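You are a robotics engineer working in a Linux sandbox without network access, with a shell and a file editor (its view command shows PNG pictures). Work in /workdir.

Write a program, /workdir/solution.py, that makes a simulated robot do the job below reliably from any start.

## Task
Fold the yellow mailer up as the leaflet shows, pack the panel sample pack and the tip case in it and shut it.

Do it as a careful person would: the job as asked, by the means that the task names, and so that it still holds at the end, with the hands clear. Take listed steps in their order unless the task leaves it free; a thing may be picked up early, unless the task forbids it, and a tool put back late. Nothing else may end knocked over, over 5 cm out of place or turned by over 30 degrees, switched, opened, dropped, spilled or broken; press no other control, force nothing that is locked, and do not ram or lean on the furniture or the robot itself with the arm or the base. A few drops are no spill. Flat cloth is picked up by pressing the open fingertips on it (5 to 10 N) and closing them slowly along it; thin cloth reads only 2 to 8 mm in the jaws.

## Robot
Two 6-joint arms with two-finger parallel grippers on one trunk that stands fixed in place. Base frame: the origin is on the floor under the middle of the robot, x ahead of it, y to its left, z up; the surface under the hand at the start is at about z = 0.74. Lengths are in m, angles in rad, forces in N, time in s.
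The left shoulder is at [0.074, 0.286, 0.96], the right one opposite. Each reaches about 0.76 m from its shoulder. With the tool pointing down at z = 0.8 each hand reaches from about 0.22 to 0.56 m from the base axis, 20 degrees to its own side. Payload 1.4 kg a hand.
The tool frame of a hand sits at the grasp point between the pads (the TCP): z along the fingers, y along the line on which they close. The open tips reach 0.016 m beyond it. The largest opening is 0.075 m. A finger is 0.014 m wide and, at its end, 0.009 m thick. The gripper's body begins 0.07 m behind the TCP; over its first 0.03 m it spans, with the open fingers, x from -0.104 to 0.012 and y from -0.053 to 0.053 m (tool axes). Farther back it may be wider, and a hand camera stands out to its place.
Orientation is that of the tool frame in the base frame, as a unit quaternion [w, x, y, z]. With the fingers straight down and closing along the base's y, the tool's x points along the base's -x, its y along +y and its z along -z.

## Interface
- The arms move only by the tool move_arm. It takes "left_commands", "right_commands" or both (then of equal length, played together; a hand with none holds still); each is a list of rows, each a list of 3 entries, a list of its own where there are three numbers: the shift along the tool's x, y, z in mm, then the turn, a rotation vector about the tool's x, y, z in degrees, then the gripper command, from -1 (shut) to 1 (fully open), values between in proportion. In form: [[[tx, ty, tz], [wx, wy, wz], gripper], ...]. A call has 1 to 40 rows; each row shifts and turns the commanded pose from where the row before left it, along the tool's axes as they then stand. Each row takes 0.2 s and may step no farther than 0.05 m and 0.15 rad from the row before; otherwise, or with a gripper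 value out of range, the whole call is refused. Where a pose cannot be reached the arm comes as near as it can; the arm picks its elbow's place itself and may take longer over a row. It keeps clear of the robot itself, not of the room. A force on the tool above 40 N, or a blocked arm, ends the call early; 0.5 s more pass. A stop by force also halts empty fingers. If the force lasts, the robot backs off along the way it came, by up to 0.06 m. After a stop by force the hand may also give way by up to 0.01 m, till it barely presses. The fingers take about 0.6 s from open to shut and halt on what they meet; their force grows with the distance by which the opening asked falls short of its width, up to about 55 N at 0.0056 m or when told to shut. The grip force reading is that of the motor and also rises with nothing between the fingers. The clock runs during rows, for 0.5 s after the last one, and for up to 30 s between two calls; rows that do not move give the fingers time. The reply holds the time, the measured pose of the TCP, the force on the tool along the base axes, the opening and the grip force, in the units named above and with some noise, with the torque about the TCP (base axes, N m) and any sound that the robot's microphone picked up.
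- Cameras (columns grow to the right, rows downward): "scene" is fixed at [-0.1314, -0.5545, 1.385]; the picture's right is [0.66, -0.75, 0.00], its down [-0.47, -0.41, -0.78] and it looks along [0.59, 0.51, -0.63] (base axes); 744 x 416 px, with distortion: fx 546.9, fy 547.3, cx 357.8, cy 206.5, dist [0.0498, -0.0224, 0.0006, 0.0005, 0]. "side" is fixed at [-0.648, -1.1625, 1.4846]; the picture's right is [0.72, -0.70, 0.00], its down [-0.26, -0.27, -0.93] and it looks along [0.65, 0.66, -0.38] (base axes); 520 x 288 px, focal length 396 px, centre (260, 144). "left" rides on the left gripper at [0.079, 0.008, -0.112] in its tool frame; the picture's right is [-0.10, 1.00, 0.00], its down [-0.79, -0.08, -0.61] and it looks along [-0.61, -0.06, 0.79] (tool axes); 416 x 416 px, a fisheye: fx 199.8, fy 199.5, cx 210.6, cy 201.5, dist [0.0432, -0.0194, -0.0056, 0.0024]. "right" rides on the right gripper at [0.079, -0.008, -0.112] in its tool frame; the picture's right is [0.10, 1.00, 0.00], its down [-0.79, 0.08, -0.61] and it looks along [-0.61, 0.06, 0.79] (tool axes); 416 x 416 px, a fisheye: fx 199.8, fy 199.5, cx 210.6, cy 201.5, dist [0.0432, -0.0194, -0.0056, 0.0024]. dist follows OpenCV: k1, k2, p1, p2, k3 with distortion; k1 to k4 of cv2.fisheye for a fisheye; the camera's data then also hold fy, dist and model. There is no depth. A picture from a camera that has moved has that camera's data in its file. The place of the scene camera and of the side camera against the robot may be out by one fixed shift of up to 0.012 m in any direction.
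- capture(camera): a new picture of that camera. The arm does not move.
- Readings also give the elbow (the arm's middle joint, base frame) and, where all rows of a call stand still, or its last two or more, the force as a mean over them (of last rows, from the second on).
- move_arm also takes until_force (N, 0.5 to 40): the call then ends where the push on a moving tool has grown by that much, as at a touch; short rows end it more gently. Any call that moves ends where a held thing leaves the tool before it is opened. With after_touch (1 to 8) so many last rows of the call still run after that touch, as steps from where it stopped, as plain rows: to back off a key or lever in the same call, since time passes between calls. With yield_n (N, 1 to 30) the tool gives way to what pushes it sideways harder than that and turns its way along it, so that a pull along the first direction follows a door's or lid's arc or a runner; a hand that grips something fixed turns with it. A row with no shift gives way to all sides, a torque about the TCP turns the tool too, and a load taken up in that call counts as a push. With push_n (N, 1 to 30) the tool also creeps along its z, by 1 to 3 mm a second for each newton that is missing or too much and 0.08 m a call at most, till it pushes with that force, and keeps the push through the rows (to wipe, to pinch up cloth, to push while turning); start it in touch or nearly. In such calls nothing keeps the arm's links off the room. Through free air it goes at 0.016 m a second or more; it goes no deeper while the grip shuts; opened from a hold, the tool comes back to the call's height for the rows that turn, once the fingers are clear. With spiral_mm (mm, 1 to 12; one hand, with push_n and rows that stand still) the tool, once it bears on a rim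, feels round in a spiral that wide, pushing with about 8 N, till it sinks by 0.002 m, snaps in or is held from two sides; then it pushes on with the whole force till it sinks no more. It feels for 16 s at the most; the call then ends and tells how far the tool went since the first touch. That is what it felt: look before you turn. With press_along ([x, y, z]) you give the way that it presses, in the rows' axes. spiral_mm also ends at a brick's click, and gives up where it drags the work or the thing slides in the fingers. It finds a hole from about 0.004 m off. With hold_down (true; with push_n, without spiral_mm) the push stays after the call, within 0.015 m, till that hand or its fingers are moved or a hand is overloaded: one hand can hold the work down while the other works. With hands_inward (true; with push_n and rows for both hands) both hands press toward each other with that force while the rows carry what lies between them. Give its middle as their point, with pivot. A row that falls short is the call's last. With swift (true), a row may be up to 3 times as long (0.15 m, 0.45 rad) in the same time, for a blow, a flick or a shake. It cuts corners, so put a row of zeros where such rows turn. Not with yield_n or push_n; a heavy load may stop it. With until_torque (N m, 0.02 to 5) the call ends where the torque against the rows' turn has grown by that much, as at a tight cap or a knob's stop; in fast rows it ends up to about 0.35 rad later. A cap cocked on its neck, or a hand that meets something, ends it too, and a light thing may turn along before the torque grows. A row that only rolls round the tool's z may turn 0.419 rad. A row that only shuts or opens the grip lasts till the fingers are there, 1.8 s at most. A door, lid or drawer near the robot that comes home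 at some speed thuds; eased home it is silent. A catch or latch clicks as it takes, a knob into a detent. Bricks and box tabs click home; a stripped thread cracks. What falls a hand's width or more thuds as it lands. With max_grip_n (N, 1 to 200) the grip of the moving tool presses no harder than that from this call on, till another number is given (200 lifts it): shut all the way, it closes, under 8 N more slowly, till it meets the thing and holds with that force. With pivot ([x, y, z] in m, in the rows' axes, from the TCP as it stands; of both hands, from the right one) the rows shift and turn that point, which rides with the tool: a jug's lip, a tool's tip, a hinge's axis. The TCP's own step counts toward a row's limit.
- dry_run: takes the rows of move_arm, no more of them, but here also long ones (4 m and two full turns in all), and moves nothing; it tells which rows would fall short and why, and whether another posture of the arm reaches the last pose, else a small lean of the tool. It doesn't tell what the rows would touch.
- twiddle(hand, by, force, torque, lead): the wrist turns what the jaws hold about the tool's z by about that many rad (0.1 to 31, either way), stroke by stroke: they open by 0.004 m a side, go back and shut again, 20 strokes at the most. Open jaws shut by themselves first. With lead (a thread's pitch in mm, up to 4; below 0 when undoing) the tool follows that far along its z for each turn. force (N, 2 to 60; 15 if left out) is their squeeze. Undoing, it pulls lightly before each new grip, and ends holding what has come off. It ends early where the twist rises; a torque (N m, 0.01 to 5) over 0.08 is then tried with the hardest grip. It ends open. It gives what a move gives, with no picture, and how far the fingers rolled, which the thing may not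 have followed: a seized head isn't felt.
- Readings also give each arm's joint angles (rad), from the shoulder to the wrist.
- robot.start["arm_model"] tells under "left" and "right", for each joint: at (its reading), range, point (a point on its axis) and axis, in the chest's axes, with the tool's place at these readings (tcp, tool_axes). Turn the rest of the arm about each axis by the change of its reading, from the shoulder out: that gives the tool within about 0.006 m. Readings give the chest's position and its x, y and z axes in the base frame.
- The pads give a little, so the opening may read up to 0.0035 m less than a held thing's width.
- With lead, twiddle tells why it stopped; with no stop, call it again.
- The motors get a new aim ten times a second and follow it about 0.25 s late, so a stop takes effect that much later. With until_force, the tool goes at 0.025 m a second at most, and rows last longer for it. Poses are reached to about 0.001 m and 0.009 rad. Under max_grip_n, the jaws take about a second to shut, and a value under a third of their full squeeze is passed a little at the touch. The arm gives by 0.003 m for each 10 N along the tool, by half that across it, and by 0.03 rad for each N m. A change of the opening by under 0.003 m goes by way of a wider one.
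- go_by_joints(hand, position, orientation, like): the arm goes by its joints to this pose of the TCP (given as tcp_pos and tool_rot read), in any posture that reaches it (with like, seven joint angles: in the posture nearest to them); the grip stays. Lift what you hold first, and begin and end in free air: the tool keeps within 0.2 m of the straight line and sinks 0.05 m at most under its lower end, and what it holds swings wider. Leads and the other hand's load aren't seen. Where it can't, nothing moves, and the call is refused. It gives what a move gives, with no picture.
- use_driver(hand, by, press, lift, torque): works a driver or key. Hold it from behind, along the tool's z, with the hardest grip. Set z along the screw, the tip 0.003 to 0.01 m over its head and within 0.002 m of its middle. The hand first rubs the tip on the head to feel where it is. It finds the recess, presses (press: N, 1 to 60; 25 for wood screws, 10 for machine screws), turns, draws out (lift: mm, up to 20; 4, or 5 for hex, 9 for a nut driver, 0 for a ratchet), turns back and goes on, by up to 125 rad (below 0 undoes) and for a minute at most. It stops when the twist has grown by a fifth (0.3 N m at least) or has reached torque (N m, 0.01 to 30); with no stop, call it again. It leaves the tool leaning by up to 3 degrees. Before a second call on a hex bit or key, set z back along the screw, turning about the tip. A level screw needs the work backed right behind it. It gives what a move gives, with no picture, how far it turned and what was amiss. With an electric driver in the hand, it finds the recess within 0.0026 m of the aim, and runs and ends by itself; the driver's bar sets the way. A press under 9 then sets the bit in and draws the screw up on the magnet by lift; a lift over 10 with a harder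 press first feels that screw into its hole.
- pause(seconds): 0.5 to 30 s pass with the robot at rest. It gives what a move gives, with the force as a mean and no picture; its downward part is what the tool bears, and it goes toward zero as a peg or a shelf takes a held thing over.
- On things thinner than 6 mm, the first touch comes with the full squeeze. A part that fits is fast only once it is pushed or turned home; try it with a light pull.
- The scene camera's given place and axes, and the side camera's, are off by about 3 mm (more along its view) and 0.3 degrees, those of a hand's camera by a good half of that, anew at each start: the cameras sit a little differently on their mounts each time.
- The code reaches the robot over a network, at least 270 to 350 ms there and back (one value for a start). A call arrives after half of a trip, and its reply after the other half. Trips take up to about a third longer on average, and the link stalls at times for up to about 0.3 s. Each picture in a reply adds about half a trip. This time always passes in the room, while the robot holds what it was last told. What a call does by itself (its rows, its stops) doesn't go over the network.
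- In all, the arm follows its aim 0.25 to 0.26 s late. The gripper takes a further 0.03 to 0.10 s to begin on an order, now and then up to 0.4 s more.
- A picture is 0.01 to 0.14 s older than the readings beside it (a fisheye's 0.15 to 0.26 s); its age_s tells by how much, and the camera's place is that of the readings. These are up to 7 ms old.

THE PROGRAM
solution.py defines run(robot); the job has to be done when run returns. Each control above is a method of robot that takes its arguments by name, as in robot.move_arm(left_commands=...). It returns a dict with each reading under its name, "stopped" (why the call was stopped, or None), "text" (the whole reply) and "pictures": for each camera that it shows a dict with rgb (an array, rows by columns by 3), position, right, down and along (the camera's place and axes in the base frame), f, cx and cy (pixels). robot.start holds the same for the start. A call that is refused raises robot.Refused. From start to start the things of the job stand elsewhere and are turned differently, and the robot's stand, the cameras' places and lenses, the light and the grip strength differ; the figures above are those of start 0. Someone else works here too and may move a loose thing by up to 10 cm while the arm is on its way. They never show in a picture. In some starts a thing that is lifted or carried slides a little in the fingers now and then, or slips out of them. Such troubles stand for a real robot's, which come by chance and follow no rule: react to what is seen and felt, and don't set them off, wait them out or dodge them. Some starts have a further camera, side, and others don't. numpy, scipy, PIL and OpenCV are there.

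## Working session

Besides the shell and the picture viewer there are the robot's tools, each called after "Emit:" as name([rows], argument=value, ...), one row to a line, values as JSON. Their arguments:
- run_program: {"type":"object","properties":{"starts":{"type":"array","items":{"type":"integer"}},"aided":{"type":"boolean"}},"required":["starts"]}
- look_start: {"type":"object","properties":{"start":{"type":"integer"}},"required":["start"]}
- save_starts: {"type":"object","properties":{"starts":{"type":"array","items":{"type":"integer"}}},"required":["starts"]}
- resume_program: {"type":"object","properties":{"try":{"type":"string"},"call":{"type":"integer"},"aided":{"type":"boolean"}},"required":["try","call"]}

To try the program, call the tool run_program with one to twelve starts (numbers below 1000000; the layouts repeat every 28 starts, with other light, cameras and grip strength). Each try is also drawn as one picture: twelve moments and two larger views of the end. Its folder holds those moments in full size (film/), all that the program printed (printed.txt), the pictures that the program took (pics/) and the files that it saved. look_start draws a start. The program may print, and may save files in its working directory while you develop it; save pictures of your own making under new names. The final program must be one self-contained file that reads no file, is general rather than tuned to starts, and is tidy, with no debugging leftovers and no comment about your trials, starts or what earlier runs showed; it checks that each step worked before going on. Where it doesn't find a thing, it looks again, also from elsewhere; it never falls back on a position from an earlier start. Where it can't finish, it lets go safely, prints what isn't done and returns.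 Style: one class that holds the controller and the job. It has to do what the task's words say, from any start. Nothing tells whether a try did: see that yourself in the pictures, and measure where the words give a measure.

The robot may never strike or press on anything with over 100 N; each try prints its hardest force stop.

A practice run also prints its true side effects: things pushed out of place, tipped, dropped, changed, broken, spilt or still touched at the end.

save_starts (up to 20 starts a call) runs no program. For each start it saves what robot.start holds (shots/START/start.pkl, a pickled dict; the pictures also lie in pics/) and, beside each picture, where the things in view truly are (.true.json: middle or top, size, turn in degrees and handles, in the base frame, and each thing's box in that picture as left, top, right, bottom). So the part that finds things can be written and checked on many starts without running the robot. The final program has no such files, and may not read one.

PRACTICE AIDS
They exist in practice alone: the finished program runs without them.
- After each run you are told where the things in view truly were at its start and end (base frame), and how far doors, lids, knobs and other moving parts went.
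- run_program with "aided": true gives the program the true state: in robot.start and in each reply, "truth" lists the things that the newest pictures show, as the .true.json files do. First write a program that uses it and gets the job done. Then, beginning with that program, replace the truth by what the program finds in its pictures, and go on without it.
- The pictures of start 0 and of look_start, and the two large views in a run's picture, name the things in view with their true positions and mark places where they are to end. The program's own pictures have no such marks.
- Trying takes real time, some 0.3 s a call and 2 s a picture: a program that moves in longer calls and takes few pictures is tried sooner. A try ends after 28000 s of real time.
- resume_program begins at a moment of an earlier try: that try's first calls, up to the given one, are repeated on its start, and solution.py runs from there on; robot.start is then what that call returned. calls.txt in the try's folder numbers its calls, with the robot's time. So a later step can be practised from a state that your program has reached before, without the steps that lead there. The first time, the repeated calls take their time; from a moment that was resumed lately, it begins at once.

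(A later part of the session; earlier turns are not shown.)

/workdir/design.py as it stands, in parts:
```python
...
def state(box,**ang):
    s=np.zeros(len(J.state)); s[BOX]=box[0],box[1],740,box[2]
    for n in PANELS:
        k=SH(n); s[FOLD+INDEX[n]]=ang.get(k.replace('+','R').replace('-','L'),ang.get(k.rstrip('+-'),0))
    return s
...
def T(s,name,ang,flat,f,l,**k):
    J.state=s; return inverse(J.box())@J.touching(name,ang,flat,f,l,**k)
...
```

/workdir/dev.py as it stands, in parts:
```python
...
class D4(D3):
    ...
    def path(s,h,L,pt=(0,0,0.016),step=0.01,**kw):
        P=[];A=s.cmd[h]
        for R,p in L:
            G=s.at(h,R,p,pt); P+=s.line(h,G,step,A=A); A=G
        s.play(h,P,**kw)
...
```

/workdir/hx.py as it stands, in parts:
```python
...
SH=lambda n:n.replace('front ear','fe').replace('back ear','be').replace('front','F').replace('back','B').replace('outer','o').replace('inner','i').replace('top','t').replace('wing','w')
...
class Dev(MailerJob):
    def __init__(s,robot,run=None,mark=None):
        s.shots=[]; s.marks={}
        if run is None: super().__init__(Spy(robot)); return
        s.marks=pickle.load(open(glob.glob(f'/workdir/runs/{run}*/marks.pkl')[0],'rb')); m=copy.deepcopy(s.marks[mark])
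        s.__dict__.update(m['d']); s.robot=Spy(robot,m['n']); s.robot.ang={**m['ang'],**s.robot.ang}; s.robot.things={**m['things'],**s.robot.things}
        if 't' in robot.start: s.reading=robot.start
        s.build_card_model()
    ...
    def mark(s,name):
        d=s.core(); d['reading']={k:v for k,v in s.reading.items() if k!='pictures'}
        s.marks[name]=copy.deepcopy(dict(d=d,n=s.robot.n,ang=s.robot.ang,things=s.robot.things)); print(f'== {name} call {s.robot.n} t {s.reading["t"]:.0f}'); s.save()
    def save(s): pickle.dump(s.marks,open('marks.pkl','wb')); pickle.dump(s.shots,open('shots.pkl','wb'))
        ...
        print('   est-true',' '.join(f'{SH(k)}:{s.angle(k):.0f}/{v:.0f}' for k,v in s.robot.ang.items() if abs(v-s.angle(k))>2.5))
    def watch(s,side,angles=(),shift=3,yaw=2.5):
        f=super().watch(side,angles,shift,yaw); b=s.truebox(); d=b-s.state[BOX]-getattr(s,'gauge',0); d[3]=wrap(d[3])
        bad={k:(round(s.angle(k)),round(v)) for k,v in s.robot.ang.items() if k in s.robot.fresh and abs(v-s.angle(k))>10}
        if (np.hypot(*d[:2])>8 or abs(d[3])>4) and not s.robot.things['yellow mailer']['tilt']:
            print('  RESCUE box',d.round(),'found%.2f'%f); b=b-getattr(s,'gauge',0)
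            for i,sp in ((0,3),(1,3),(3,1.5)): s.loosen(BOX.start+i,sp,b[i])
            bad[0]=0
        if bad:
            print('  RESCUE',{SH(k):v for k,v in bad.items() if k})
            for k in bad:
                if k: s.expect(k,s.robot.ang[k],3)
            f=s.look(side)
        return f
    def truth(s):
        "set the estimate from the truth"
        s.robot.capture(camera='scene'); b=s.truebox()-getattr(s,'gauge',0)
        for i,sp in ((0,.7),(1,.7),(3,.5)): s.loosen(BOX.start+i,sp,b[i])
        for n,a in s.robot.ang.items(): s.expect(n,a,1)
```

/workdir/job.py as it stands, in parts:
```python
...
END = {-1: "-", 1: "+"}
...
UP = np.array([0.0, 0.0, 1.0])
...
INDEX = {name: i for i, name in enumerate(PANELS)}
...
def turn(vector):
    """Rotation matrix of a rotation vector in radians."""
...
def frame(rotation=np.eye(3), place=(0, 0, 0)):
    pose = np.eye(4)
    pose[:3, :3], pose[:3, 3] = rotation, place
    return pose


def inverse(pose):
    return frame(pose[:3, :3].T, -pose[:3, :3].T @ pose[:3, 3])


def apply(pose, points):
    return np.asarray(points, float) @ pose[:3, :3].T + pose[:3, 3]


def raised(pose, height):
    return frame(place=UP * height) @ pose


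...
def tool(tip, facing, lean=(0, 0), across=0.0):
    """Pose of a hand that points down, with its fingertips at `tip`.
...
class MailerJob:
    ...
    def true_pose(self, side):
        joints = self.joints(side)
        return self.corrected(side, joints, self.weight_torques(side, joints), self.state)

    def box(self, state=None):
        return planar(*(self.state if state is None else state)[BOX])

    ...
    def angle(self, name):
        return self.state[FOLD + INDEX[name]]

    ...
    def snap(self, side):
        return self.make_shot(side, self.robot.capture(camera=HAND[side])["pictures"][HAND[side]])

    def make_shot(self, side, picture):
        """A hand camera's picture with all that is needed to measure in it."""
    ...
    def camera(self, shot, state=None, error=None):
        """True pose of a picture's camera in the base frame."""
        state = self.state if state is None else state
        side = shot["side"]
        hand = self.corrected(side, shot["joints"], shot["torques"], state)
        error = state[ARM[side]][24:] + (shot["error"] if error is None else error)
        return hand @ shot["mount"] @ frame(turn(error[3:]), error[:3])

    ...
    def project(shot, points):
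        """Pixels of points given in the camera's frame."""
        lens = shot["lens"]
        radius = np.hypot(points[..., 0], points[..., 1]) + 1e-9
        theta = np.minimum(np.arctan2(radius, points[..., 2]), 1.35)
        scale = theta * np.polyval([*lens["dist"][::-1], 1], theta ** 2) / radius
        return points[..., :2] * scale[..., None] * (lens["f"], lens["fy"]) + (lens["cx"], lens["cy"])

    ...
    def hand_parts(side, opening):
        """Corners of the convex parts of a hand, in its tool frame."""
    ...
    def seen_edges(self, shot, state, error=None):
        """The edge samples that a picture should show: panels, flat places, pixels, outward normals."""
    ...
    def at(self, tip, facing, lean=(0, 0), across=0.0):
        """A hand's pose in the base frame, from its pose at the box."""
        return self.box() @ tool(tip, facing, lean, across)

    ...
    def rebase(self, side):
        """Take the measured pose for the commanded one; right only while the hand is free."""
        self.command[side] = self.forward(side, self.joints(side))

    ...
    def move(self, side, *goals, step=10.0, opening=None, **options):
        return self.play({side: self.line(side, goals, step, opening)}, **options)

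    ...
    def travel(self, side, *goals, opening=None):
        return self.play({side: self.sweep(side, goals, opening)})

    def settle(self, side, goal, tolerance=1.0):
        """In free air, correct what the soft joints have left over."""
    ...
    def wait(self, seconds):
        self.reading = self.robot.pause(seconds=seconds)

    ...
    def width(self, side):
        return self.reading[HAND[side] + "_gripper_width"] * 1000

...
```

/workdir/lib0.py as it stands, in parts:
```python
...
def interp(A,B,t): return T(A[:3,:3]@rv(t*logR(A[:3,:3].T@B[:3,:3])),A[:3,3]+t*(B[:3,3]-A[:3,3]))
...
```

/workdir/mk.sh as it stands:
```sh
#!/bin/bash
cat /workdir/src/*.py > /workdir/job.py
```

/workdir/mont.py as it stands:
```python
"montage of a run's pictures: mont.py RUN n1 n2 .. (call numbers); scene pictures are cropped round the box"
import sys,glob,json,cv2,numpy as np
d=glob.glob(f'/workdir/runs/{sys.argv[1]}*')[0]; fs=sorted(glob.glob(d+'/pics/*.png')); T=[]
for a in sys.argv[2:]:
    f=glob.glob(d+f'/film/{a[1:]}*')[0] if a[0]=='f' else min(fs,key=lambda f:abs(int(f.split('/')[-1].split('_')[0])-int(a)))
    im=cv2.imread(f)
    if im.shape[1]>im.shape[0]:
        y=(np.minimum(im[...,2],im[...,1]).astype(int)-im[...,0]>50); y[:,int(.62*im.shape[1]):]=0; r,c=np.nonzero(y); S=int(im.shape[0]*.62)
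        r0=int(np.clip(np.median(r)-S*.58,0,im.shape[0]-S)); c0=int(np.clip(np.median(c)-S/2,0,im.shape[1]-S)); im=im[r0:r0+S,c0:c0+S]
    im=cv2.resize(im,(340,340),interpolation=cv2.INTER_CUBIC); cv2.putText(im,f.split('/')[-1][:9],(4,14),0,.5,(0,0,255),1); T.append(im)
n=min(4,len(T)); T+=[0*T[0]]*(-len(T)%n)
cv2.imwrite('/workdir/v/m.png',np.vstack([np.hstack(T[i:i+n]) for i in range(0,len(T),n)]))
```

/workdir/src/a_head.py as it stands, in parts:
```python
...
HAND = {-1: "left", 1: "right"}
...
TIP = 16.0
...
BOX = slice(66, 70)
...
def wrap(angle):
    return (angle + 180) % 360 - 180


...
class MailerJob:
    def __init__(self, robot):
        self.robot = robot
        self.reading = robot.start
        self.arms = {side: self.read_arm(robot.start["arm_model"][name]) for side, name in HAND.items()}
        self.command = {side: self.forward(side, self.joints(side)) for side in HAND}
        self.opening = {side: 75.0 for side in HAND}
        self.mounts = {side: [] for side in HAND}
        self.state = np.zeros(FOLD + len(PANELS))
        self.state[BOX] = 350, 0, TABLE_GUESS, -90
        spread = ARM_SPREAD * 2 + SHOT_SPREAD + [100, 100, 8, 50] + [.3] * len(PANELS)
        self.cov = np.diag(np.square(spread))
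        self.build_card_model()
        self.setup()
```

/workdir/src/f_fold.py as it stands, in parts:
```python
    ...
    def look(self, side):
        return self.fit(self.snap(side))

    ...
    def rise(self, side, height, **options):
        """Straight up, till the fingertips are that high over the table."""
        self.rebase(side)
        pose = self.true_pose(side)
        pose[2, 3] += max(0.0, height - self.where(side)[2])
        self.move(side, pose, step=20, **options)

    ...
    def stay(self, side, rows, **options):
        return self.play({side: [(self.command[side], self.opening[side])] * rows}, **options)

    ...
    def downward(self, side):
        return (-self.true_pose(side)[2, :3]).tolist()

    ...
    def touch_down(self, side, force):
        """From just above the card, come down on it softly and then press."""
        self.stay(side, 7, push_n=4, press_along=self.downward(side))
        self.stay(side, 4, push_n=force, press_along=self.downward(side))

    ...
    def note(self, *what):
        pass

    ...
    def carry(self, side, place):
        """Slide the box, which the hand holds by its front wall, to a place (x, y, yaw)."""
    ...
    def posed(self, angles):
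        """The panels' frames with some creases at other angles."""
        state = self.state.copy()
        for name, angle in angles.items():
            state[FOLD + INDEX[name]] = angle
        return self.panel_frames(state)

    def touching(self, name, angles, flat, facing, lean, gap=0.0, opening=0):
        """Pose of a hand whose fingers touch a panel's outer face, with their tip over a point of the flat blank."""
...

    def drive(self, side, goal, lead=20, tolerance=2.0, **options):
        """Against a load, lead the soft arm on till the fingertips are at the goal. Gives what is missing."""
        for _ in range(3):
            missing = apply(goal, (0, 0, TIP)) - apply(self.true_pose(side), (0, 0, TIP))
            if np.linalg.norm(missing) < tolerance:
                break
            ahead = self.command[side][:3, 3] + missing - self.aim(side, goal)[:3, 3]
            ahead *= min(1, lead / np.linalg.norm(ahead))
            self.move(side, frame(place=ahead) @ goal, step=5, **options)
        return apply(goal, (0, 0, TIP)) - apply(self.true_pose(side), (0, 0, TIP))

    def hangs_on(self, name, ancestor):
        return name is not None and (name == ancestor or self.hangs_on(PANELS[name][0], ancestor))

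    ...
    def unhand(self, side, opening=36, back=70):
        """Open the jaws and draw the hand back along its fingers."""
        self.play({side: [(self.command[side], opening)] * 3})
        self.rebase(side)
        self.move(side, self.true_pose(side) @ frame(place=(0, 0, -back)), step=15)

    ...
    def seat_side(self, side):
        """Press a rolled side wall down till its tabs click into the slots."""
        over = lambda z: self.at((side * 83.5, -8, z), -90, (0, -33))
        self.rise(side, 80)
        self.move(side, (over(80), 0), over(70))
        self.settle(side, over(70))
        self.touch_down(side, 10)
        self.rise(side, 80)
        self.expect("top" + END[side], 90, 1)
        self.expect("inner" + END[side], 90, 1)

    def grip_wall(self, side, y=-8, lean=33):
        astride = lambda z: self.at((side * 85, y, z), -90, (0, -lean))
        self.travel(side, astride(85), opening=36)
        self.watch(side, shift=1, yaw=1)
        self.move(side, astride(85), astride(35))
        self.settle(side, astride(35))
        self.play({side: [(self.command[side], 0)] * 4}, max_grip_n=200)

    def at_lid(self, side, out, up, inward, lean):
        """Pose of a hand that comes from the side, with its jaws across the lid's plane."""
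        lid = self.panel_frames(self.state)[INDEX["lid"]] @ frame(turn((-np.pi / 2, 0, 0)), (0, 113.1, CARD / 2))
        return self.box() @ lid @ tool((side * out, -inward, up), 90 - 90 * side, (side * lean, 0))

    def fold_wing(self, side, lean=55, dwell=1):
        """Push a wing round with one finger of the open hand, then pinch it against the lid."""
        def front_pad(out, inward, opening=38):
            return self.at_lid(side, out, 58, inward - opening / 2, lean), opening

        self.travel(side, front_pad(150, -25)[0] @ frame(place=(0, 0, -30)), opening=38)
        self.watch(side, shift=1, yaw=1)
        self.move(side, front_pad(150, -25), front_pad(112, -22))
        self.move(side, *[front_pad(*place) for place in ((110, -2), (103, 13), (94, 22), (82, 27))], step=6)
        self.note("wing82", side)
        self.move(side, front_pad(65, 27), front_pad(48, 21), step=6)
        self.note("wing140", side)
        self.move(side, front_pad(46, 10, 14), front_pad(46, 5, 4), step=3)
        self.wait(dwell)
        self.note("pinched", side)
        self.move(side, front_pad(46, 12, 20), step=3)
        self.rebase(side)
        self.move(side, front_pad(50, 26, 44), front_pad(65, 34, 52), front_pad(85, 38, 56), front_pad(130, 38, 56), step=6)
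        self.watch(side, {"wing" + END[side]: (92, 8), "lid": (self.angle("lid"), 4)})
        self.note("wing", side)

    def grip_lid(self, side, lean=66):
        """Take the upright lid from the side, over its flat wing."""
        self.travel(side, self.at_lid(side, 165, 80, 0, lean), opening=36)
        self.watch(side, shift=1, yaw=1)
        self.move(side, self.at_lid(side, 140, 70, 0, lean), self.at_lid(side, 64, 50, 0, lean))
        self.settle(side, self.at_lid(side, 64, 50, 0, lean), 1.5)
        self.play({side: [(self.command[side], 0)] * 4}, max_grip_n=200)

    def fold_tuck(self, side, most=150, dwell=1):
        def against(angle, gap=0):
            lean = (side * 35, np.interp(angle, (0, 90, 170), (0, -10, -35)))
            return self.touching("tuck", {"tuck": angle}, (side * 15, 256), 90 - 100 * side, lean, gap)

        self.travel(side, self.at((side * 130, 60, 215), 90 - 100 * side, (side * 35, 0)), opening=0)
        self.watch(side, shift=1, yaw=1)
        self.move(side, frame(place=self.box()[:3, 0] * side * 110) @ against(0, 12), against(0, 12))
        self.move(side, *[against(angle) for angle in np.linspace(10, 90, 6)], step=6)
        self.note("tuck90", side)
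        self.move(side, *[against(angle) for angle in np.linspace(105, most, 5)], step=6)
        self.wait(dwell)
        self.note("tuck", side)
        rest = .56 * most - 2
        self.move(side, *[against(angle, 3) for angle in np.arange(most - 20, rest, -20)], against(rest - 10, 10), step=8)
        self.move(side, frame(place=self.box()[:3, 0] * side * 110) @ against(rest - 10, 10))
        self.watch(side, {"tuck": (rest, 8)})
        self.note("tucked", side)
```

View /workdir/v/m.png

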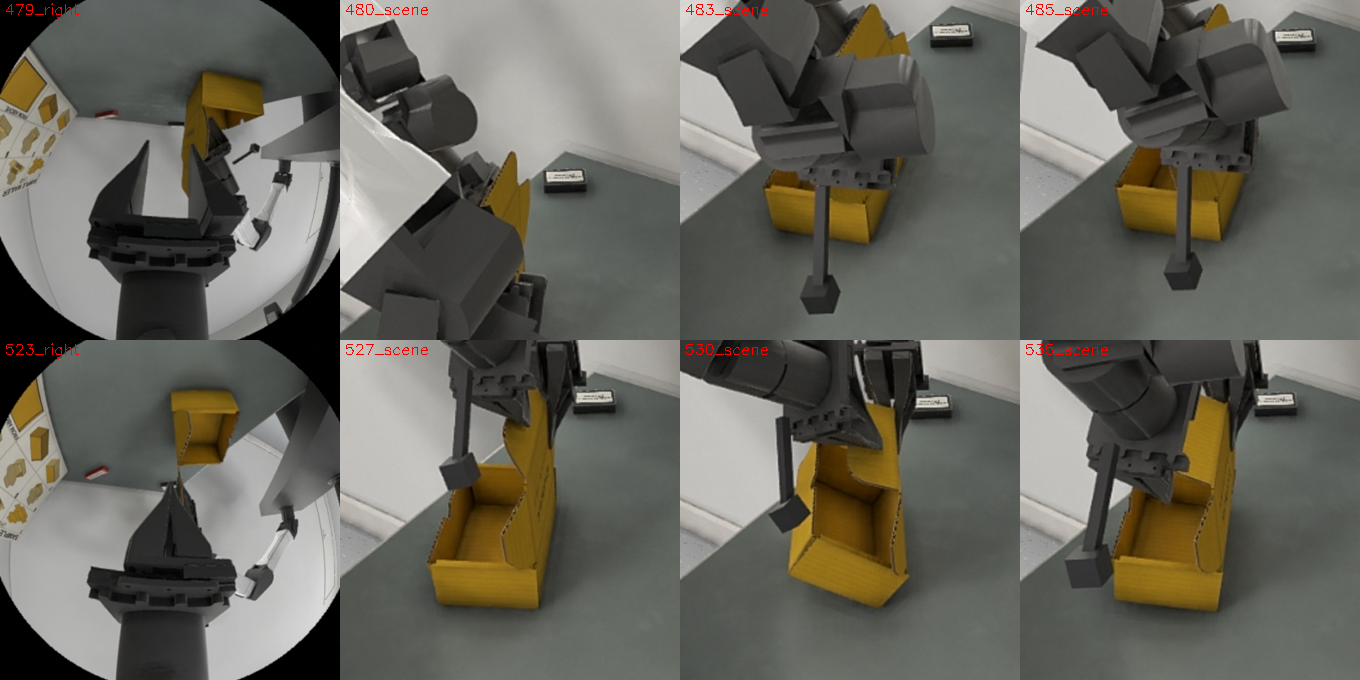

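```bash
cd /workdir
python - <<'E'
s=open('/workdir/src/f_fold.py').read()
s=s.replace("self.touch_down(side, 10)\n        self.rise(side, 80)","self.touch_down(side, 18)\n        self.rise(side, 80)")
i=s.index('    def fold_wing'); j=s.index('    def grip_lid')
s=s[:i]+'''    def fold_wing(self, side, lean=55, dwell=1):
        """Push a wing round with one finger of the open hand, then pinch it against the lid."""
        def front_pad(out, inward, opening=48):
            return self.at_lid(side, out, 50, inward - opening / 2, lean), opening

        self.travel(side, front_pad(150, -25)[0] @ frame(place=(0, 0, -30)), opening=48)
        self.watch(side, shift=1, yaw=1)
        self.move(side, front_pad(150, -25), front_pad(112, -22))
        self.move(side, front_pad(112, 26), step=6)
        self.note("wing35", side)
        self.move(side, front_pad(98, 36), front_pad(77, 35), step=6)
        self.note("wing90", side)
        self.move(side, front_pad(62, 31), front_pad(48, 24), step=6)
        self.note("wing140", side)
        self.move(side, front_pad(46, 10, 14), front_pad(46, 5, 4), step=3)
        self.wait(dwell)
        self.note("pinched", side)
        self.move(side, front_pad(46, 12, 20), step=3)
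        self.rebase(side)
        self.move(side, front_pad(50, 26, 44), front_pad(65, 34, 52), front_pad(85, 38, 56), front_pad(130, 38, 56), step=6)
        self.watch(side, {"wing" + END[side]: (92, 8), "lid": (self.angle("lid"), 4)})
        self.note("wing", side)

'''+s[j:]
i=s.index('    def fold_tuck')
s=s[:i]+'''    def fold_tuck(self, side, most=150, dwell=1):
        def against(angle, gap=0):
            lean, reach = (side * 20, np.interp(angle, (90, 150), (-25, -35))), np.interp(angle, (0, 40, 90), (254, 266, 257))
            return self.touching("tuck", {"tuck": angle}, (side * 25, reach), -90, lean, gap)

        beside = lambda pose: frame(place=self.box()[:3, 0] * side * 100) @ pose
        self.travel(side, beside(against(0, 12)), opening=0)
        self.watch(side, shift=1, yaw=1)
        self.move(side, beside(against(0, 12)), against(0, 12))
        self.move(side, against(40), step=6)
        self.note("tuck40", side)
        self.move(side, *[against(angle) for angle in np.linspace(55, 90, 3)], step=6)
        self.note("tuck90", side)
        self.move(side, *[against(angle) for angle in np.linspace(105, most, 5)], step=6)
        self.wait(dwell)
        self.note("tuck", side)
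        rest = .56 * most - 2
        self.move(side, *[against(angle, 3) for angle in np.arange(most - 20, rest, -20)], against(rest - 10, 10), step=8)
        self.move(side, beside(against(rest - 10, 10)))
        self.watch(side, {"tuck": (rest, 8)})
        self.note("tucked", side)
'''
open('/workdir/src/f_fold.py','w').write(s)
s=open('/workdir/hx.py').read()
s=s.replace("    def watch(s,side,angles=(),shift=3,yaw=2.5):\n","""    def look(s,side):
        if getattr(s,'oracle',0): s.snap(side); s.truth(); return 1
        return super().look(side)
    def watch(s,side,angles=(),shift=3,yaw=2.5):
        if getattr(s,'oracle',0): return super().watch(side,angles,shift,yaw)
""")
open('/workdir/hx.py','w').write(s)
E
./mk.sh; cat > solution.py <<'E'
import sys; sys.path.insert(0,'/workdir')
from hx import *
def run(robot):
  d=Dev(robot,'059','walls'); d.oracle=1
  try:
    d.carry(-1,(390,-170,-110)); d.fold_wing(1)
    if d.robot.ang['wing+']<70: return
    d.travel(1,d.at((130,-20,130),-90,(0,-33))); d.grip_wall(1); d.unhand(-1,36,60); d.rise(-1,130); d.travel(-1,d.at((-150,-20,150),-135,(-30,-20)))
    d.carry(1,(385,-170,-75)); d.grip_lid(-1); d.unhand(1,36,40); d.rise(1,130); d.move(1,d.at((150,0,170),-90,(20,-30)))
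    d.mark('lid')
    d.fold_tuck(1)
    d.grip_wall(1,-15,40); d.unhand(-1,36,90); d.fold_wing(-1,66)
    d.mark('flaps')
  finally: d.save()
E
```

```text
(no output)
```

Emit:
resume_program(try="059_start24", call=415, aided=true)

```text
start 24: the program ran to its end; ended at 938 s after 92 calls; force stops 0; side effects: sb box right side is still touched; sb box right inner is still touched; picture: runs/060_start24/film.png
truly, at the start (base frame, m): yellow mailer middle [0.398, -0.156, 0.741], turned -148.0 degrees; panel sample pack middle [0.55, 0.115, 0.749], turned 170.0 degrees; yellow mailer inside top [0.4, -0.159, 0.743], turned -148.0 degrees; tip case middle [0.737, -0.101, 0.748], turned 7.0 degrees; yellow mailer right back ear middle [0.35, -0.283, 0.741], turned to 0.0 degrees (shut 90.0, open 0.0); yellow mailer right outer wall middle [0.299, -0.219, 0.741], turned to -0.0 degrees (shut 90.0, open 0.0); yellow mailer right wall top middle [0.271, -0.236, 0.741], turned to 0.0 degrees (shut 90.0, open 0.0); yellow mailer right inner wall middle [0.243, -0.253, 0.741], turned to 0.0 degrees (shut 90.0, open 0.0); yellow mailer right lid wing middle [0.404, -0.349, 0.741], turned to 0.0 degrees (shut 90.0, open 0.0); yellow mailer back wall middle [0.443, -0.226, 0.741], turned to -0.0 degrees (shut 90.0, open 0.0); yellow mailer left front ear middle [0.446, -0.028, 0.741], turned to -0.0 degrees (shut 90.0, open 0.0); yellow mailer lid middle [0.487, -0.295, 0.741], turned to -0.0 degrees (shut 90.0, open 0.0); yellow mailer right front ear middle [0.263, -0.144, 0.741], turned to -0.0 degrees (shut 90.0, open 0.0); yellow mailer front wall middle [0.354, -0.085, 0.741], turned to 0.0 degrees (shut 90.0, open 0.0); brake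 nut middle [0.223, -0.407, 0.747], turned -135.0 degrees; driver card middle [0.297, -0.46, 0.76], turned -130.0 degrees
truly, at the end (base frame, m): yellow mailer middle [0.383, -0.197, 0.744], turned -81.0 degrees; panel sample pack middle [0.55, 0.115, 0.749], turned 170.0 degrees; yellow mailer inside top [0.387, -0.196, 0.745], turned -81.0 degrees; tip case middle [0.737, -0.101, 0.748], turned 7.0 degrees; yellow mailer right front ear middle [0.365, -0.286, 0.776], turned to 89.6 degrees (shut 90.0, open 0.0); yellow mailer right inner wall middle [0.397, -0.277, 0.774], turned to 91.3 degrees (shut 90.0, open 0.0); yellow mailer right outer wall middle [0.398, -0.284, 0.774], turned to 90.1 degrees (shut 90.0, open 0.0); yellow mailer right wall top middle [0.399, -0.28, 0.803], turned to 89.2 degrees (shut 90.0, open 0.0); yellow mailer left lid wing middle [0.418, -0.116, 0.855], turned to 97.8 degrees (shut 90.0, open 0.0); yellow mailer front wall middle [0.328, -0.206, 0.775], turned to 84.4 degrees (shut 90.0, open 0.0); yellow mailer left wall top middle [0.371, -0.112, 0.803], turned to 81.8 degrees (shut 90.0, open 0.0); yellow mailer right lid wing middle [0.442, -0.262, 0.856], turned to 97.6 degrees (shut 90.0, open 0.0); yellow mailer left back ear middle [0.403, -0.107, 0.773], turned to 89.4 degrees (shut 90.0, open 0.0); yellow mailer left outer wall middle [0.37, -0.109, 0.773], turned to 89.5 degrees (shut 90.0, open 0.0); yellow mailer left inner wall middle [0.371, -0.116, 0.775], turned to 97.5 degrees (shut 90.0, open 0.0); yellow mailer back wall middle [0.44, -0.187, 0.771], turned to 84.4 degrees (shut 90.0, open 0.0)
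truly, parts that move: yellow mailer right back ear turns from 90 (shut) to 0 (open) degrees: 0 at the start, 0 to 0 on the way, 0 at the end; yellow mailer right outer wall turns from 90 (shut) to 0 (open) degrees: -0 at the start, -0 to -0 on the way, -0 at the end; yellow mailer right wall top turns from 90 (shut) to 0 (open) degrees: 0 at the start, 0 to 0 on the way, 0 at the end; yellow mailer right inner wall turns from 90 (shut) to 0 (open) degrees: 0 at the start, 0 to 0 on the way, 0 at the end; yellow mailer right lid wing turns from 90 (shut) to 0 (open) degrees: 0 at the start, 0 to 0 on the way, 0 at the end; yellow mailer back wall turns from 90 (shut) to 0 (open) degrees: -0 at the start, -0 to -0 on the way, -0 at the end; yellow mailer left front ear turns from 90 (shut) to 0 (open) degrees: -0 at the start, -0 to -0 on the way, -0 at the end; yellow mailer lid turns from 90 (shut) to 0 (open) degrees: -0 at the start, -0 to -0 on the way, -0 at the end
wing35 w47 g0 #424 tip[111  63 111] ln[55 -1] F[ 1  6 -1] t+=90 w+=13 lid=8
wing90 w47 g0 #426 tip[ 81  46 109] ln[54  1] F[ 5  4 -1] w+=90
wing140 w48 g0 #428 tip[ 50  53 109] ln[54  1] F[2 3 1] dB[-6  3  0] tilt0 w+=134
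pinched w4 g41 #431 tip[ 48  51 109] ln[54  1] F[4 2 1] dB[-6  3  0] tilt0 w+=172
wing w56 g0 #436 tip[133  46 113] ln[56  1] F[-2 -3  0] w+=98 lid=-2
== lid call 464 t 875
tuck40 w0 g38 #470 tip[ 25  65 210] ln[ 22 -28] F[0 7 1] dB[  0 -14  -4] tilt1 t+=89 i+=90 B=84 tuck=10
tuck90 w0 g38 #472 tip[ 24  57 188] ln[ 23 -31] F[0 5 6] dB[ -3 -18  -5] tilt1 tuck=26
tuck w0 g39 #475 tip[ 26  69 155] ln[ 26 -43] F[-1  2 10] dB[ -3 -18  -4] tilt1 tuck=50
tucked w0 g38 #480 tip[124  62 198] ln[ 22 -26] F[-2 -1 -1] dB[0 0 0] tilt2 tuck=21
wing35 w48 g0 #495 tip[-117   71  110] ln[-66   1] F[ 2  7 -2] dB[-3 -5  2] tilt3 i+=91 w-=22
wing90 w48 g0 #497 tip[-84  57 109] ln[-66   3] F[-6 -1  0] dB[ 1 -2  0] tilt3 lid=6 w-=88
wing140 w48 g0 #499 tip[-53  63 113] ln[-66   6] F[-5 -3  2] dB[ 6  1 -2] tilt2 w-=130
pinched w6 g15 #502 tip[-51  63 113] ln[-66   6] F[-3 -1  2] dB[ 7  1 -2] tilt2 lid=4 w-=172
wing w56 g0 #507 tip[-138   50  108] ln[-66   2] F[ 2  2 -2] dB[0 0 0] tilt2 w-=98
== flaps call 507 t 936
```

```bash
cd /workdir && python - <<'E'
from design import *
S=pickle.load(open('runs/060_start24/shots.pkl','rb'))
for s in S:
    t=s['things']['yellow mailer']; print(s['n'],s['side'],s['state'][BOX].round(),t['centre'],t['yaw'],t['tilt'],'B',s['state'][FOLD+INDEX['back']].round(),s['ang']['back'],'lid',s['ang']['lid'],sorted(SH(k) for k in s['fresh']))
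E
ls runs/060_start24/pics | awk -F_ '{printf "%s_%s ", $1, substr($2,1,1)}' | tr ' ' '\n' | uniq | tr '\n' ' '
```

```text
417 -1 [ 390. -173.  743. -110.] [0.396, -0.178, 0.742] -110.0 0 B 90.0 89.6 lid -0.5 ['B', 'F', 'be-', 'fe+', 'fe-', 'i+', 'i-', 'lid', 'o-', 't+', 't-', 'w-']
420 1 [ 391. -174.  743. -110.] [0.396, -0.178, 0.742] -110.0 0 B 90.0 89.6 lid -0.5 ['B', 'F', 'fe-', 'i+', 'i-', 'lid', 'o+', 'o-', 't+', 't-', 'w+', 'w-']
434 1 [ 391. -174.  743. -110.] [0.4, -0.174, 0.742] -110.0 0 B 90.0 89.7 lid -1.5 ['B', 'F', 'fe-', 'i+', 'i-', 'lid', 'o+', 'o-', 't+', 't-', 'w+', 'w-']
439 1 [ 395. -170.  743. -110.] [0.4, -0.174, 0.742] -110.0 0 B 90.0 84.9 lid 7.6 ['F', 'be-', 'fe+', 'fe-', 'i+', 'i-', 'o+', 'o-', 't+', 't-', 'w+', 'w-']
451 1 [ 381. -173.  743.  -76.] [0.387, -0.184, 0.742] -77.0 0 B 85.0 84.0 lid -0.6 ['B', 'F', 'be+', 'fe+', 'i+', 'lid', 'o+', 't+', 't-', 'tuck', 'w+', 'w-']
454 -1 [ 382. -180.  743.  -77.] [0.388, -0.184, 0.742] -77.0 0 B 84.0 84.0 lid -0.7 ['B', 'F', 'be-', 'fe+', 'i+', 'lid', 'o+', 'o-', 't+', 't-', 'w+', 'w-']
466 1 [ 383. -180.  743.  -77.] [0.388, -0.184, 0.742] -77.0 0 B 84.0 84.0 lid -1.0 ['B', 'F', 'be-', 'fe-', 'i-', 'lid', 'o-', 't+', 't-', 'tuck', 'w+', 'w-']
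478 1 [ 383. -180.  743.  -77.] [0.374, -0.185, 0.744] -79.0 2 B 84.0 83.9 lid 0.2 ['B', 'F', 'be-', 'fe-', 'i-', 'lid', 'o-', 't+', 't-', 'tuck', 'w+', 'w-']
482 1 [ 369. -181.  743.  -79.] [0.375, -0.185, 0.744] -79.0 2 B 84.0 83.9 lid 0.3 ['be-', 'fe+', 'i+', 'i-', 'lid', 'o+', 'o-', 't+', 't-', 'tuck', 'w+', 'w-']
491 -1 [ 371. -181.  743.  -79.] [0.381, -0.191, 0.745] -79.0 2 B 84.0 83.9 lid 0.0 ['B', 'F', 'be-', 'fe+', 'i+', 'i-', 'lid', 'o+', 't+', 't-', 'w+', 'w-']
505 -1 [ 376. -187.  743.  -79.] [0.383, -0.197, 0.744] -81.0 2 B 84.0 84.4 lid -0.1 ['B', 'F', 'be-', 'fe+', 'i+', 'i-', 'o+', 'o-', 't+', 't-', 'w+', 'w-']
480_l 481_s 483_r 484_s 487_s 489_s 491_s 494_s 497_r 498_s 499_s 502_r 503_s 514_r 515_s 517_l 518_s 529_r 530_s 533_s 535_s 538_s 541_r 542_s 543_s 545_r 546_s 554_l 555_s 558_s 560_s 562_s 565_s 568_l 569_s 570_s 
```

```bash
cd /workdir && python mont.py 060 529 530 533 535 538 541 554 568
```

```text
(no output)
```

View /workdir/v/m.png

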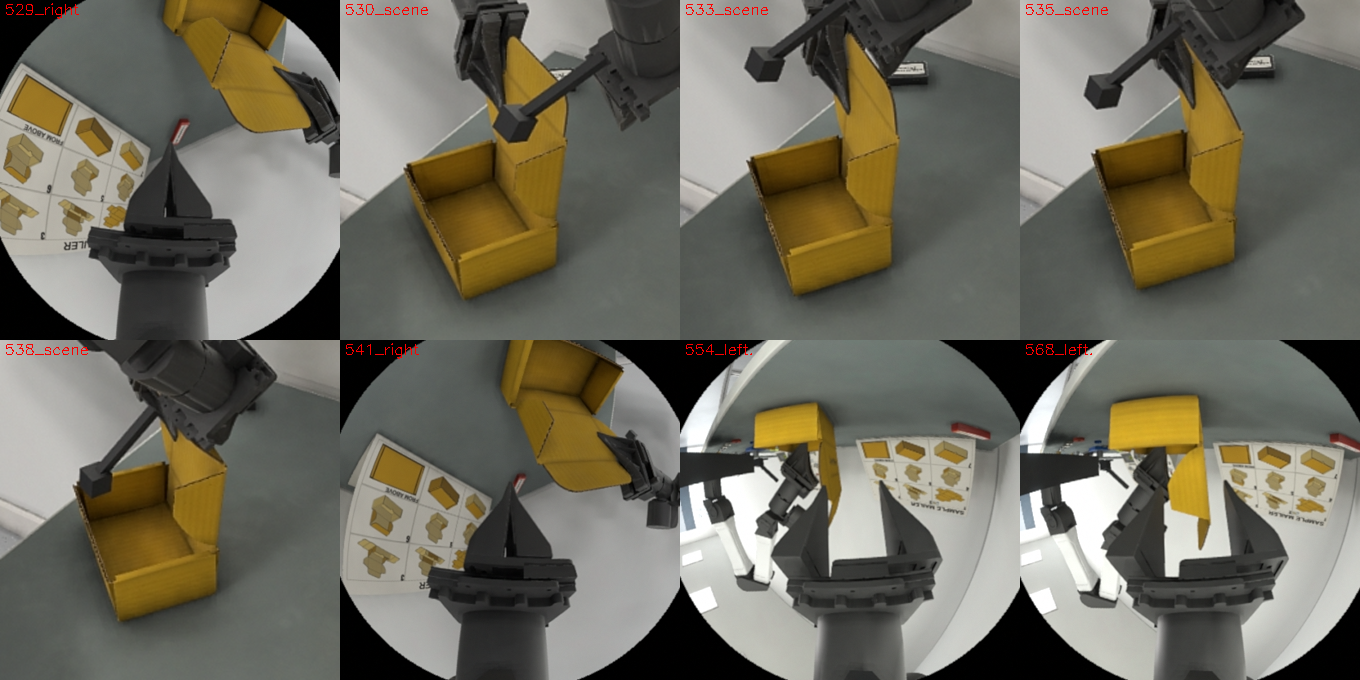

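```bash
cd /workdir && cat > sv.py <<'E'
"overlay of the model on saved shots: sv.py RUN callnumbers.."
from design import *
def load(s):
    J.arms=s['arms']; J.reading=s['reading']; J.state=s['state'].copy(); J.cov=s['cov'].copy(); J.mounts=copy.deepcopy(s['mounts']); return J.make_shot(s['side'],s['p'])
def truthful(s,gauge=(5.5,-4.5,-3,0)):
    t=s['things']['yellow mailer']; J.state[BOX]=np.array([t['centre'][0]*1000,t['centre'][1]*1000,740,t['yaw']])-gauge
    for n,a in s['ang'].items(): J.state[FOLD+INDEX[n]]=a
def draw(shot,k=2,hands=True):
    im=cv2.resize(shot['rgb'].astype('u1')[...,::-1],None,fx=k,fy=k,interpolation=cv2.INTER_CUBIC).copy()
    o,f,px,n=J.seen_edges(shot,J.state)
    for p in px: cv2.circle(im,np.int32(p*k+k/2),1,(0,0,255),-1)
    if hands:
        sd=-shot['side']; V=inverse(J.camera(shot))@J.true_pose(sd)
        for part in J.hand_parts(sd,J.width(sd))[:5]:
            cv2.polylines(im,[cv2.convexHull(np.int32(J.project(shot,apply(V,part))*k))],True,(0,255,0),1)
    return im
if __name__=='__main__':
    S=pickle.load(open(glob.glob(f'runs/{sys.argv[1]}*/shots.pkl')[0],'rb')); T=[]
    for a in sys.argv[2:]:
        s=min(S,key=lambda s:abs(s['n']-int(a))); sh=load(s); truthful(s); T.append(draw(sh))
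    cv2.imwrite('v/m.png',np.hstack(T))
E
python sv.py 060 466 && python -c "
import cv2; im=cv2.imread('/workdir/v/m.png'); cv2.imwrite('/workdir/v/m.png',cv2.resize(im[:420,380:],None,fx=2,fy=2))"
```

```text
(no output)
```

View /workdir/v/m.png

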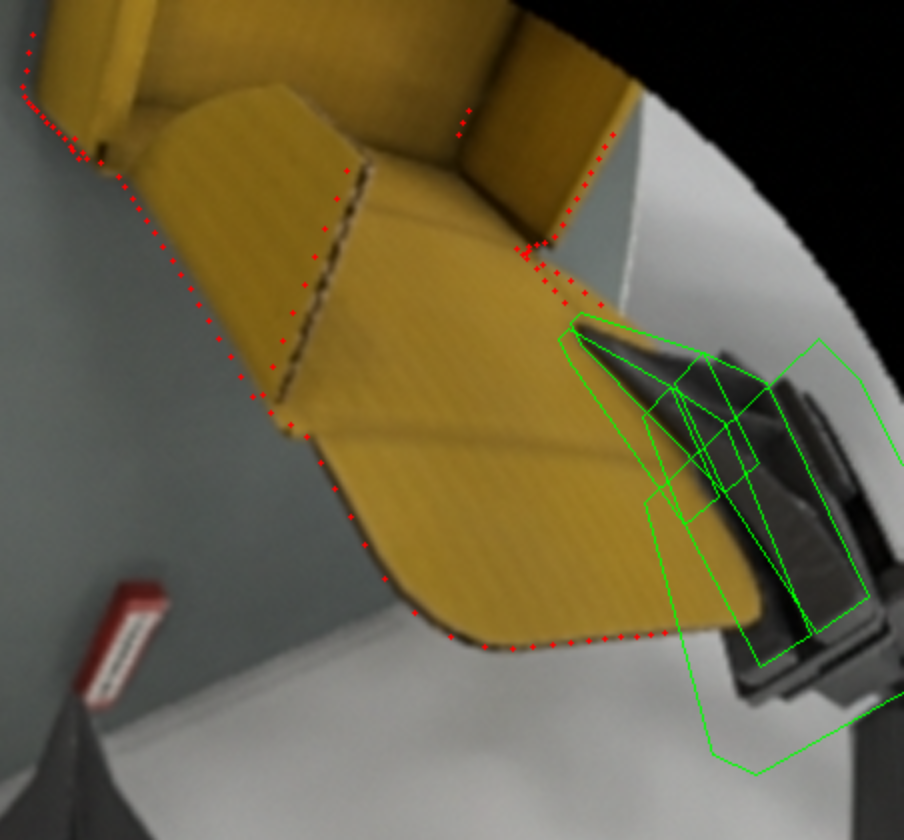

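```bash
cd /workdir
python - <<'E'
s=open('/workdir/src/f_fold.py').read()
i=s.index('    def drive'); j=s.index('    def hangs_on')
s=s[:i]+'''    def follow(self, side, goals, tolerance=3.0, most=25, holder=None, **options):
        """Against a load, lead the soft arm through goals that ride with the box. Gives what is missing at the end."""
        goals = [goal if isinstance(goal, tuple) else (goal, self.opening[side]) for goal in goals]
        goals = [(inverse(self.box()) @ pose, opening) for pose, opening in goals]
        hold = inverse(self.true_pose(holder)) @ self.box() if holder else None
        for pose, opening in goals:
            for _ in range(3):
                if self.move(side, (frame(place=self.lead[side]) @ self.box() @ pose, opening), step=6, **options):
                    self.lead[side] = np.zeros(3)
                if holder:
                    self.set_box(self.true_pose(holder) @ hold)
                missing = apply(self.box() @ pose, (0, 0, TIP)) - apply(self.true_pose(side), (0, 0, TIP))
                lead = self.lead[side] + missing * (1, 1, .6)
                self.lead[side] = lead * min(1, most / np.linalg.norm(lead))
                if np.linalg.norm(missing) < tolerance:
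                    break
        return np.linalg.norm(missing)

    def set_box(self, pose):
        self.state[BOX] += (*(pose[:2, 3] - self.state[BOX][:2]), 0,
                            wrap(np.degrees(np.arctan2(pose[1, 0], pose[0, 0])) - self.state[BOX][3]))

'''+s[j:]
i=s.index('    def fold_tuck')
s=s[:i]+'''    def fold_tuck(self, side, most=140, dwell=1):
        def against(angle, reach, gap=0):
            return self.touching("tuck", {"tuck": angle}, (side * 25, reach), -90, (side * 20, -35), gap)

        beside = lambda pose: frame(place=self.box()[:3, 0] * side * 100) @ pose
        self.travel(side, beside(against(0, 238, 10)), opening=0)
        self.watch(side, shift=1, yaw=1)
        self.move(side, beside(against(0, 238, 10)), against(0, 238, 10))
        self.lead[side] = np.zeros(3)
        self.follow(side, [against(35, 245), against(65, 254)], holder=-side)
        self.note("tuck65", side)
        self.follow(side, [against(angle, 256) for angle in np.linspace(90, most, 4)], 4, holder=-side)
        self.wait(dwell)
        self.note("tuck", side)
        rest = .56 * most - 2
        self.move(side, *[against(angle, 256, 3) for angle in np.arange(most - 20, rest, -20)], against(rest - 10, 256, 10), step=8)
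        self.move(side, beside(against(rest - 10, 256, 10)))
        self.watch(side, {"tuck": (rest, 8)})
        self.note("tucked", side)

    def pinch_tuck(self, side, dwell=10):
        """Press the creased tuck down with one finger and pinch it against the lid."""
        def front_pad(up, inward, opening=50):
            return self.at_lid(side, 15, up, inward - opening / 2, 35), opening

        self.travel(side, self.at_lid(side, 120, 150, 0, 35), opening=50)
        self.watch(side, shift=1, yaw=1)
        self.move(side, front_pad(140, 32))
        self.lead[side] = np.zeros(3)
        self.follow(side, [front_pad(108, 34), front_pad(90, 33), front_pad(76, 26)], 4, holder=-side)
        self.note("tuck140", side)
        self.move(side, front_pad(74, 10, 14), front_pad(74, 5, 4), step=3)
        self.wait(dwell)
        self.note("pinched", side)
        self.move(side, front_pad(74, 12, 20), step=3)
        self.rebase(side)
        self.move(side, front_pad(78, 26, 44), front_pad(92, 34, 52), front_pad(130, 36, 56), self.at_lid(side, 120, 150, 0, 35), step=6)
        self.watch(side, {"tuck": (100, 8)})
        self.note("tuck", side)
'''
open('/workdir/src/f_fold.py','w').write(s)
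s=open('/workdir/src/a_head.py').read()
s=s.replace("        self.mounts = {side","        self.lead = {side: np.zeros(3) for side in HAND}\n        self.mounts = {side")
open('/workdir/src/a_head.py','w').write(s)
s=open('/workdir/hx.py').read()
s=s.replace("        s.__dict__.update(m['d']);","        s.lead={1:np.zeros(3),-1:np.zeros(3)}; s.__dict__.update(m['d']);")
open('/workdir/hx.py','w').write(s)
E
./mk.sh; cat > solution.py <<'E'
import sys; sys.path.insert(0,'/workdir')
from hx import *
def run(robot):
  d=Dev(robot,'060','lid'); d.oracle=1
  try:
    d.fold_tuck(1)
    if d.robot.ang['tuck']<55: return
    d.grip_wall(1,-15,40); d.unhand(-1,36,90); d.fold_wing(-1,66)
    d.mark('flaps')
  finally: d.save()
E
```

```text
(no output)
```

Emit:
resume_program(try="060_start24", call=464, aided=true)

```text
start 24: the program ran to its end; ended at 954 s after 55 calls; force stops 0; side effects: sb box right side is still touched; sb box right inner is still touched; picture: runs/061_start24/film.png
truly, at the start (base frame, m): yellow mailer middle [0.398, -0.156, 0.741], turned -148.0 degrees; panel sample pack middle [0.55, 0.115, 0.749], turned 170.0 degrees; yellow mailer inside top [0.4, -0.159, 0.743], turned -148.0 degrees; tip case middle [0.737, -0.101, 0.748], turned 7.0 degrees; yellow mailer right back ear middle [0.35, -0.283, 0.741], turned to 0.0 degrees (shut 90.0, open 0.0); yellow mailer right outer wall middle [0.299, -0.219, 0.741], turned to -0.0 degrees (shut 90.0, open 0.0); yellow mailer right wall top middle [0.271, -0.236, 0.741], turned to 0.0 degrees (shut 90.0, open 0.0); yellow mailer right inner wall middle [0.243, -0.253, 0.741], turned to 0.0 degrees (shut 90.0, open 0.0); yellow mailer right lid wing middle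 [0.404, -0.349, 0.741], turned to 0.0 degrees (shut 90.0, open 0.0); yellow mailer back wall middle [0.443, -0.226, 0.741], turned to -0.0 degrees (shut 90.0, open 0.0); yellow mailer left front ear middle [0.446, -0.028, 0.741], turned to -0.0 degrees (shut 90.0, open 0.0); yellow mailer lid middle [0.487, -0.295, 0.741], turned to -0.0 degrees (shut 90.0, open 0.0); yellow mailer right front ear middle [0.263, -0.144, 0.741], turned to -0.0 degrees (shut 90.0, open 0.0); yellow mailer front wall middle [0.354, -0.085, 0.741], turned to 0.0 degrees (shut 90.0, open 0.0); brake nut middle [0.223, -0.407, 0.747], turned -135.0 degrees; driver card middle [0.297, -0.46, 0.76], turned -130.0 degrees
truly, at the end (base frame, m): yellow mailer middle [0.384, -0.193, 0.744], turned -78.0 degrees; panel sample pack middle [0.55, 0.115, 0.749], turned 170.0 degrees; yellow mailer inside top [0.388, -0.193, 0.746], turned -78.0 degrees; tip case middle [0.737, -0.101, 0.748], turned 7.0 degrees; yellow mailer right front ear middle [0.371, -0.283, 0.776], turned to 89.5 degrees (shut 90.0, open 0.0); yellow mailer right inner wall middle [0.403, -0.273, 0.774], turned to 91.3 degrees (shut 90.0, open 0.0); yellow mailer right outer wall middle [0.404, -0.28, 0.774], turned to 89.9 degrees (shut 90.0, open 0.0); yellow mailer right wall top middle [0.405, -0.276, 0.803], turned to 89.2 degrees (shut 90.0, open 0.0); yellow mailer left lid wing middle [0.417, -0.112, 0.855], turned to 102.0 degrees (shut 90.0, open 0.0); yellow mailer left wall top middle [0.37, -0.109, 0.804], turned to 81.8 degrees (shut 90.0, open 0.0); yellow mailer front wall middle [0.33, -0.205, 0.776], turned to 84.4 degrees (shut 90.0, open 0.0); yellow mailer right lid wing middle [0.447, -0.256, 0.855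], turned to 97.5 degrees (shut 90.0, open 0.0); yellow mailer left back ear middle [0.4, -0.103, 0.773], turned to 89.4 degrees (shut 90.0, open 0.0); yellow mailer left outer wall middle [0.367, -0.107, 0.774], turned to 89.5 degrees (shut 90.0, open 0.0); yellow mailer left inner wall middle [0.369, -0.113, 0.775], turned to 97.5 degrees (shut 90.0, open 0.0); yellow mailer back wall middle [0.441, -0.181, 0.771], turned to 84.8 degrees (shut 90.0, open 0.0)
truly, parts that move: yellow mailer right back ear turns from 90 (shut) to 0 (open) degrees: 0 at the start, 0 to 0 on the way, 0 at the end; yellow mailer right outer wall turns from 90 (shut) to 0 (open) degrees: -0 at the start, -0 to -0 on the way, -0 at the end; yellow mailer right wall top turns from 90 (shut) to 0 (open) degrees: 0 at the start, 0 to 0 on the way, 0 at the end; yellow mailer right inner wall turns from 90 (shut) to 0 (open) degrees: 0 at the start, 0 to 0 on the way, 0 at the end; yellow mailer right lid wing turns from 90 (shut) to 0 (open) degrees: 0 at the start, 0 to 0 on the way, 0 at the end; yellow mailer back wall turns from 90 (shut) to 0 (open) degrees: -0 at the start, -0 to -0 on the way, -0 at the end; yellow mailer left front ear turns from 90 (shut) to 0 (open) degrees: -0 at the start, -0 to -0 on the way, -0 at the end; yellow mailer lid turns from 90 (shut) to 0 (open) degrees: -0 at the start, -0 to -0 on the way, -0 at the end
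tuck65 w0 g38 #475 tip[ 26  43 193] ln[ 24 -42] F[0 7 2] dB[-6 -9 -5] tilt0 t+=89 i+=90 B=85 tuck=47 w-=4
tuck w0 g39 #487 tip[ 22  31 135] ln[ 22 -36] F[ 0 -5  1] dB[ -3 -12  -1] tilt12 w+=96 lid=8 tuck=137
tucked w0 g38 #492 tip[126  48 198] ln[ 23 -36] F[-3 -4 -1] dB[0 0 0] tilt4 tuck=90
wing35 w48 g0 #507 tip[-113   70  108] ln[-66  -2] F[ 2  7 -4] dB[-1 -4  2] tilt3 i+=92 w+=99 tuck=80 w-=31
wing90 w48 g0 #509 tip[-80  57 109] ln[-65   1] F[-7 -1  1] dB[ 2 -1  1] tilt3 lid=6 w-=98
wing140 w48 g0 #511 tip[-48  61 111] ln[-66   5] F[-5 -3  2] dB[ 4  0 -1] tilt3 lid=-2 tuck=78 w-=135
pinched w7 g37 #514 tip[-45  62 114] ln[-67   4] F[-4  4  1] dB[ 4 -1 -1] tilt3 lid=3 tuck=48 w-=172
wing w56 g0 #519 tip[-135   50  108] ln[-66   0] F[ 2  3 -2] dB[-1  0  0] tilt3 tuck=62 w-=102
== flaps call 519 t 952
```

```bash
cd /workdir
python - <<'E'
s=open('/workdir/src/f_fold.py').read()
i=s.index('    def pinch_tuck')
s=s[:i]+'''    def shut_lid(self, side):
        """Press the lid down by its tuck, pinch their corner so that the tuck goes in, and press the lid home."""
        def vee(lid, tuck, pitch=None, opening=None, front=30):
            frames = self.posed({"back": np.interp(lid, (0, 25), (self.angle("back"), 89)), "lid": lid, "tuck": tuck})
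            ahead, behind = apply(frames[INDEX["tuck"]], (0, 217.6 + front, 0)), apply(frames[INDEX["lid"]], (0, 187.6, 0))
            if pitch is None:
                pitch, opening = np.degrees(np.arctan2(*(ahead - behind)[:0:-1] * (1, -1))), np.linalg.norm(ahead - behind)
            tilted = frame(turn((np.radians(-pitch), 0, 0)), ahead)
            return self.box() @ tilted @ tool((side * 10, opening / 2, 4), 90 - 90 * side, (side * 30, 0)), opening

        def on_lid(lid, pitch):
            point = apply(self.posed({"back": 89, "lid": lid})[INDEX["lid"]], (0, 187.6, 0))
            return self.box() @ frame(turn((np.radians(-pitch), 0, 0)), point) @ tool((side * 10, -33, 4), 90 - 90 * side, (side * 30, 0)), 66

        self.travel(side, self.at((side * 130, 50, 200), 90 - 90 * side, (side * 30, 0)), opening=55)
        self.watch(side, shift=1, yaw=1)
        lid, tuck = self.angle("lid"), self.angle("tuck")
        above = raised(vee(lid, tuck, 0, 55)[0], 14)
        self.move(side, frame(place=self.box()[:3, 0] * side * 100) @ above, above)
        self.settle(side, above, 2)
        self.move(side, vee(lid, tuck, 0, 55), vee(lid + 10, max(tuck + 15, 90), 0, 55), vee(25, 100, 0, 55), vee(35, 105, 0, 48), step=5)
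        self.note("lid35", side)
        self.move(side, vee(35, 118), step=3)
        self.note("vee", side)
        self.move(side, vee(46, 118), vee(57, 118), step=5)
        self.note("lid57", side)
        self.move(side, vee(70, 116), step=5)
        self.note("lid70", side)
        self.move(side, on_lid(72, -20), on_lid(80, -10), on_lid(88, -10), step=4)
        self.note("lid88", side)
        self.stay(side, 8, push_n=10, press_along=self.downward(side))
        self.note("pressed", side)
        self.rise(side, 130)
        self.note("free", side)
'''
open('/workdir/src/f_fold.py','w').write(s)
E
./mk.sh; cat > solution.py <<'E'
import sys; sys.path.insert(0,'/workdir')
from hx import *
def run(robot):
  d=Dev(robot,'061','flaps'); d.oracle=1
  try:
    d.travel(-1,d.at((-190,-60,150),-150,(-40,0))); d.unhand(1,36,40); d.rise(1,110); d.move(1,d.at((170,-10,170),-60,(25,-20))); d.mark('open')
    d.shut_lid(1); d.wait(20); d.note('later'); d.mark('shut')
  finally: d.save()
E
```

```text
(no output)
```

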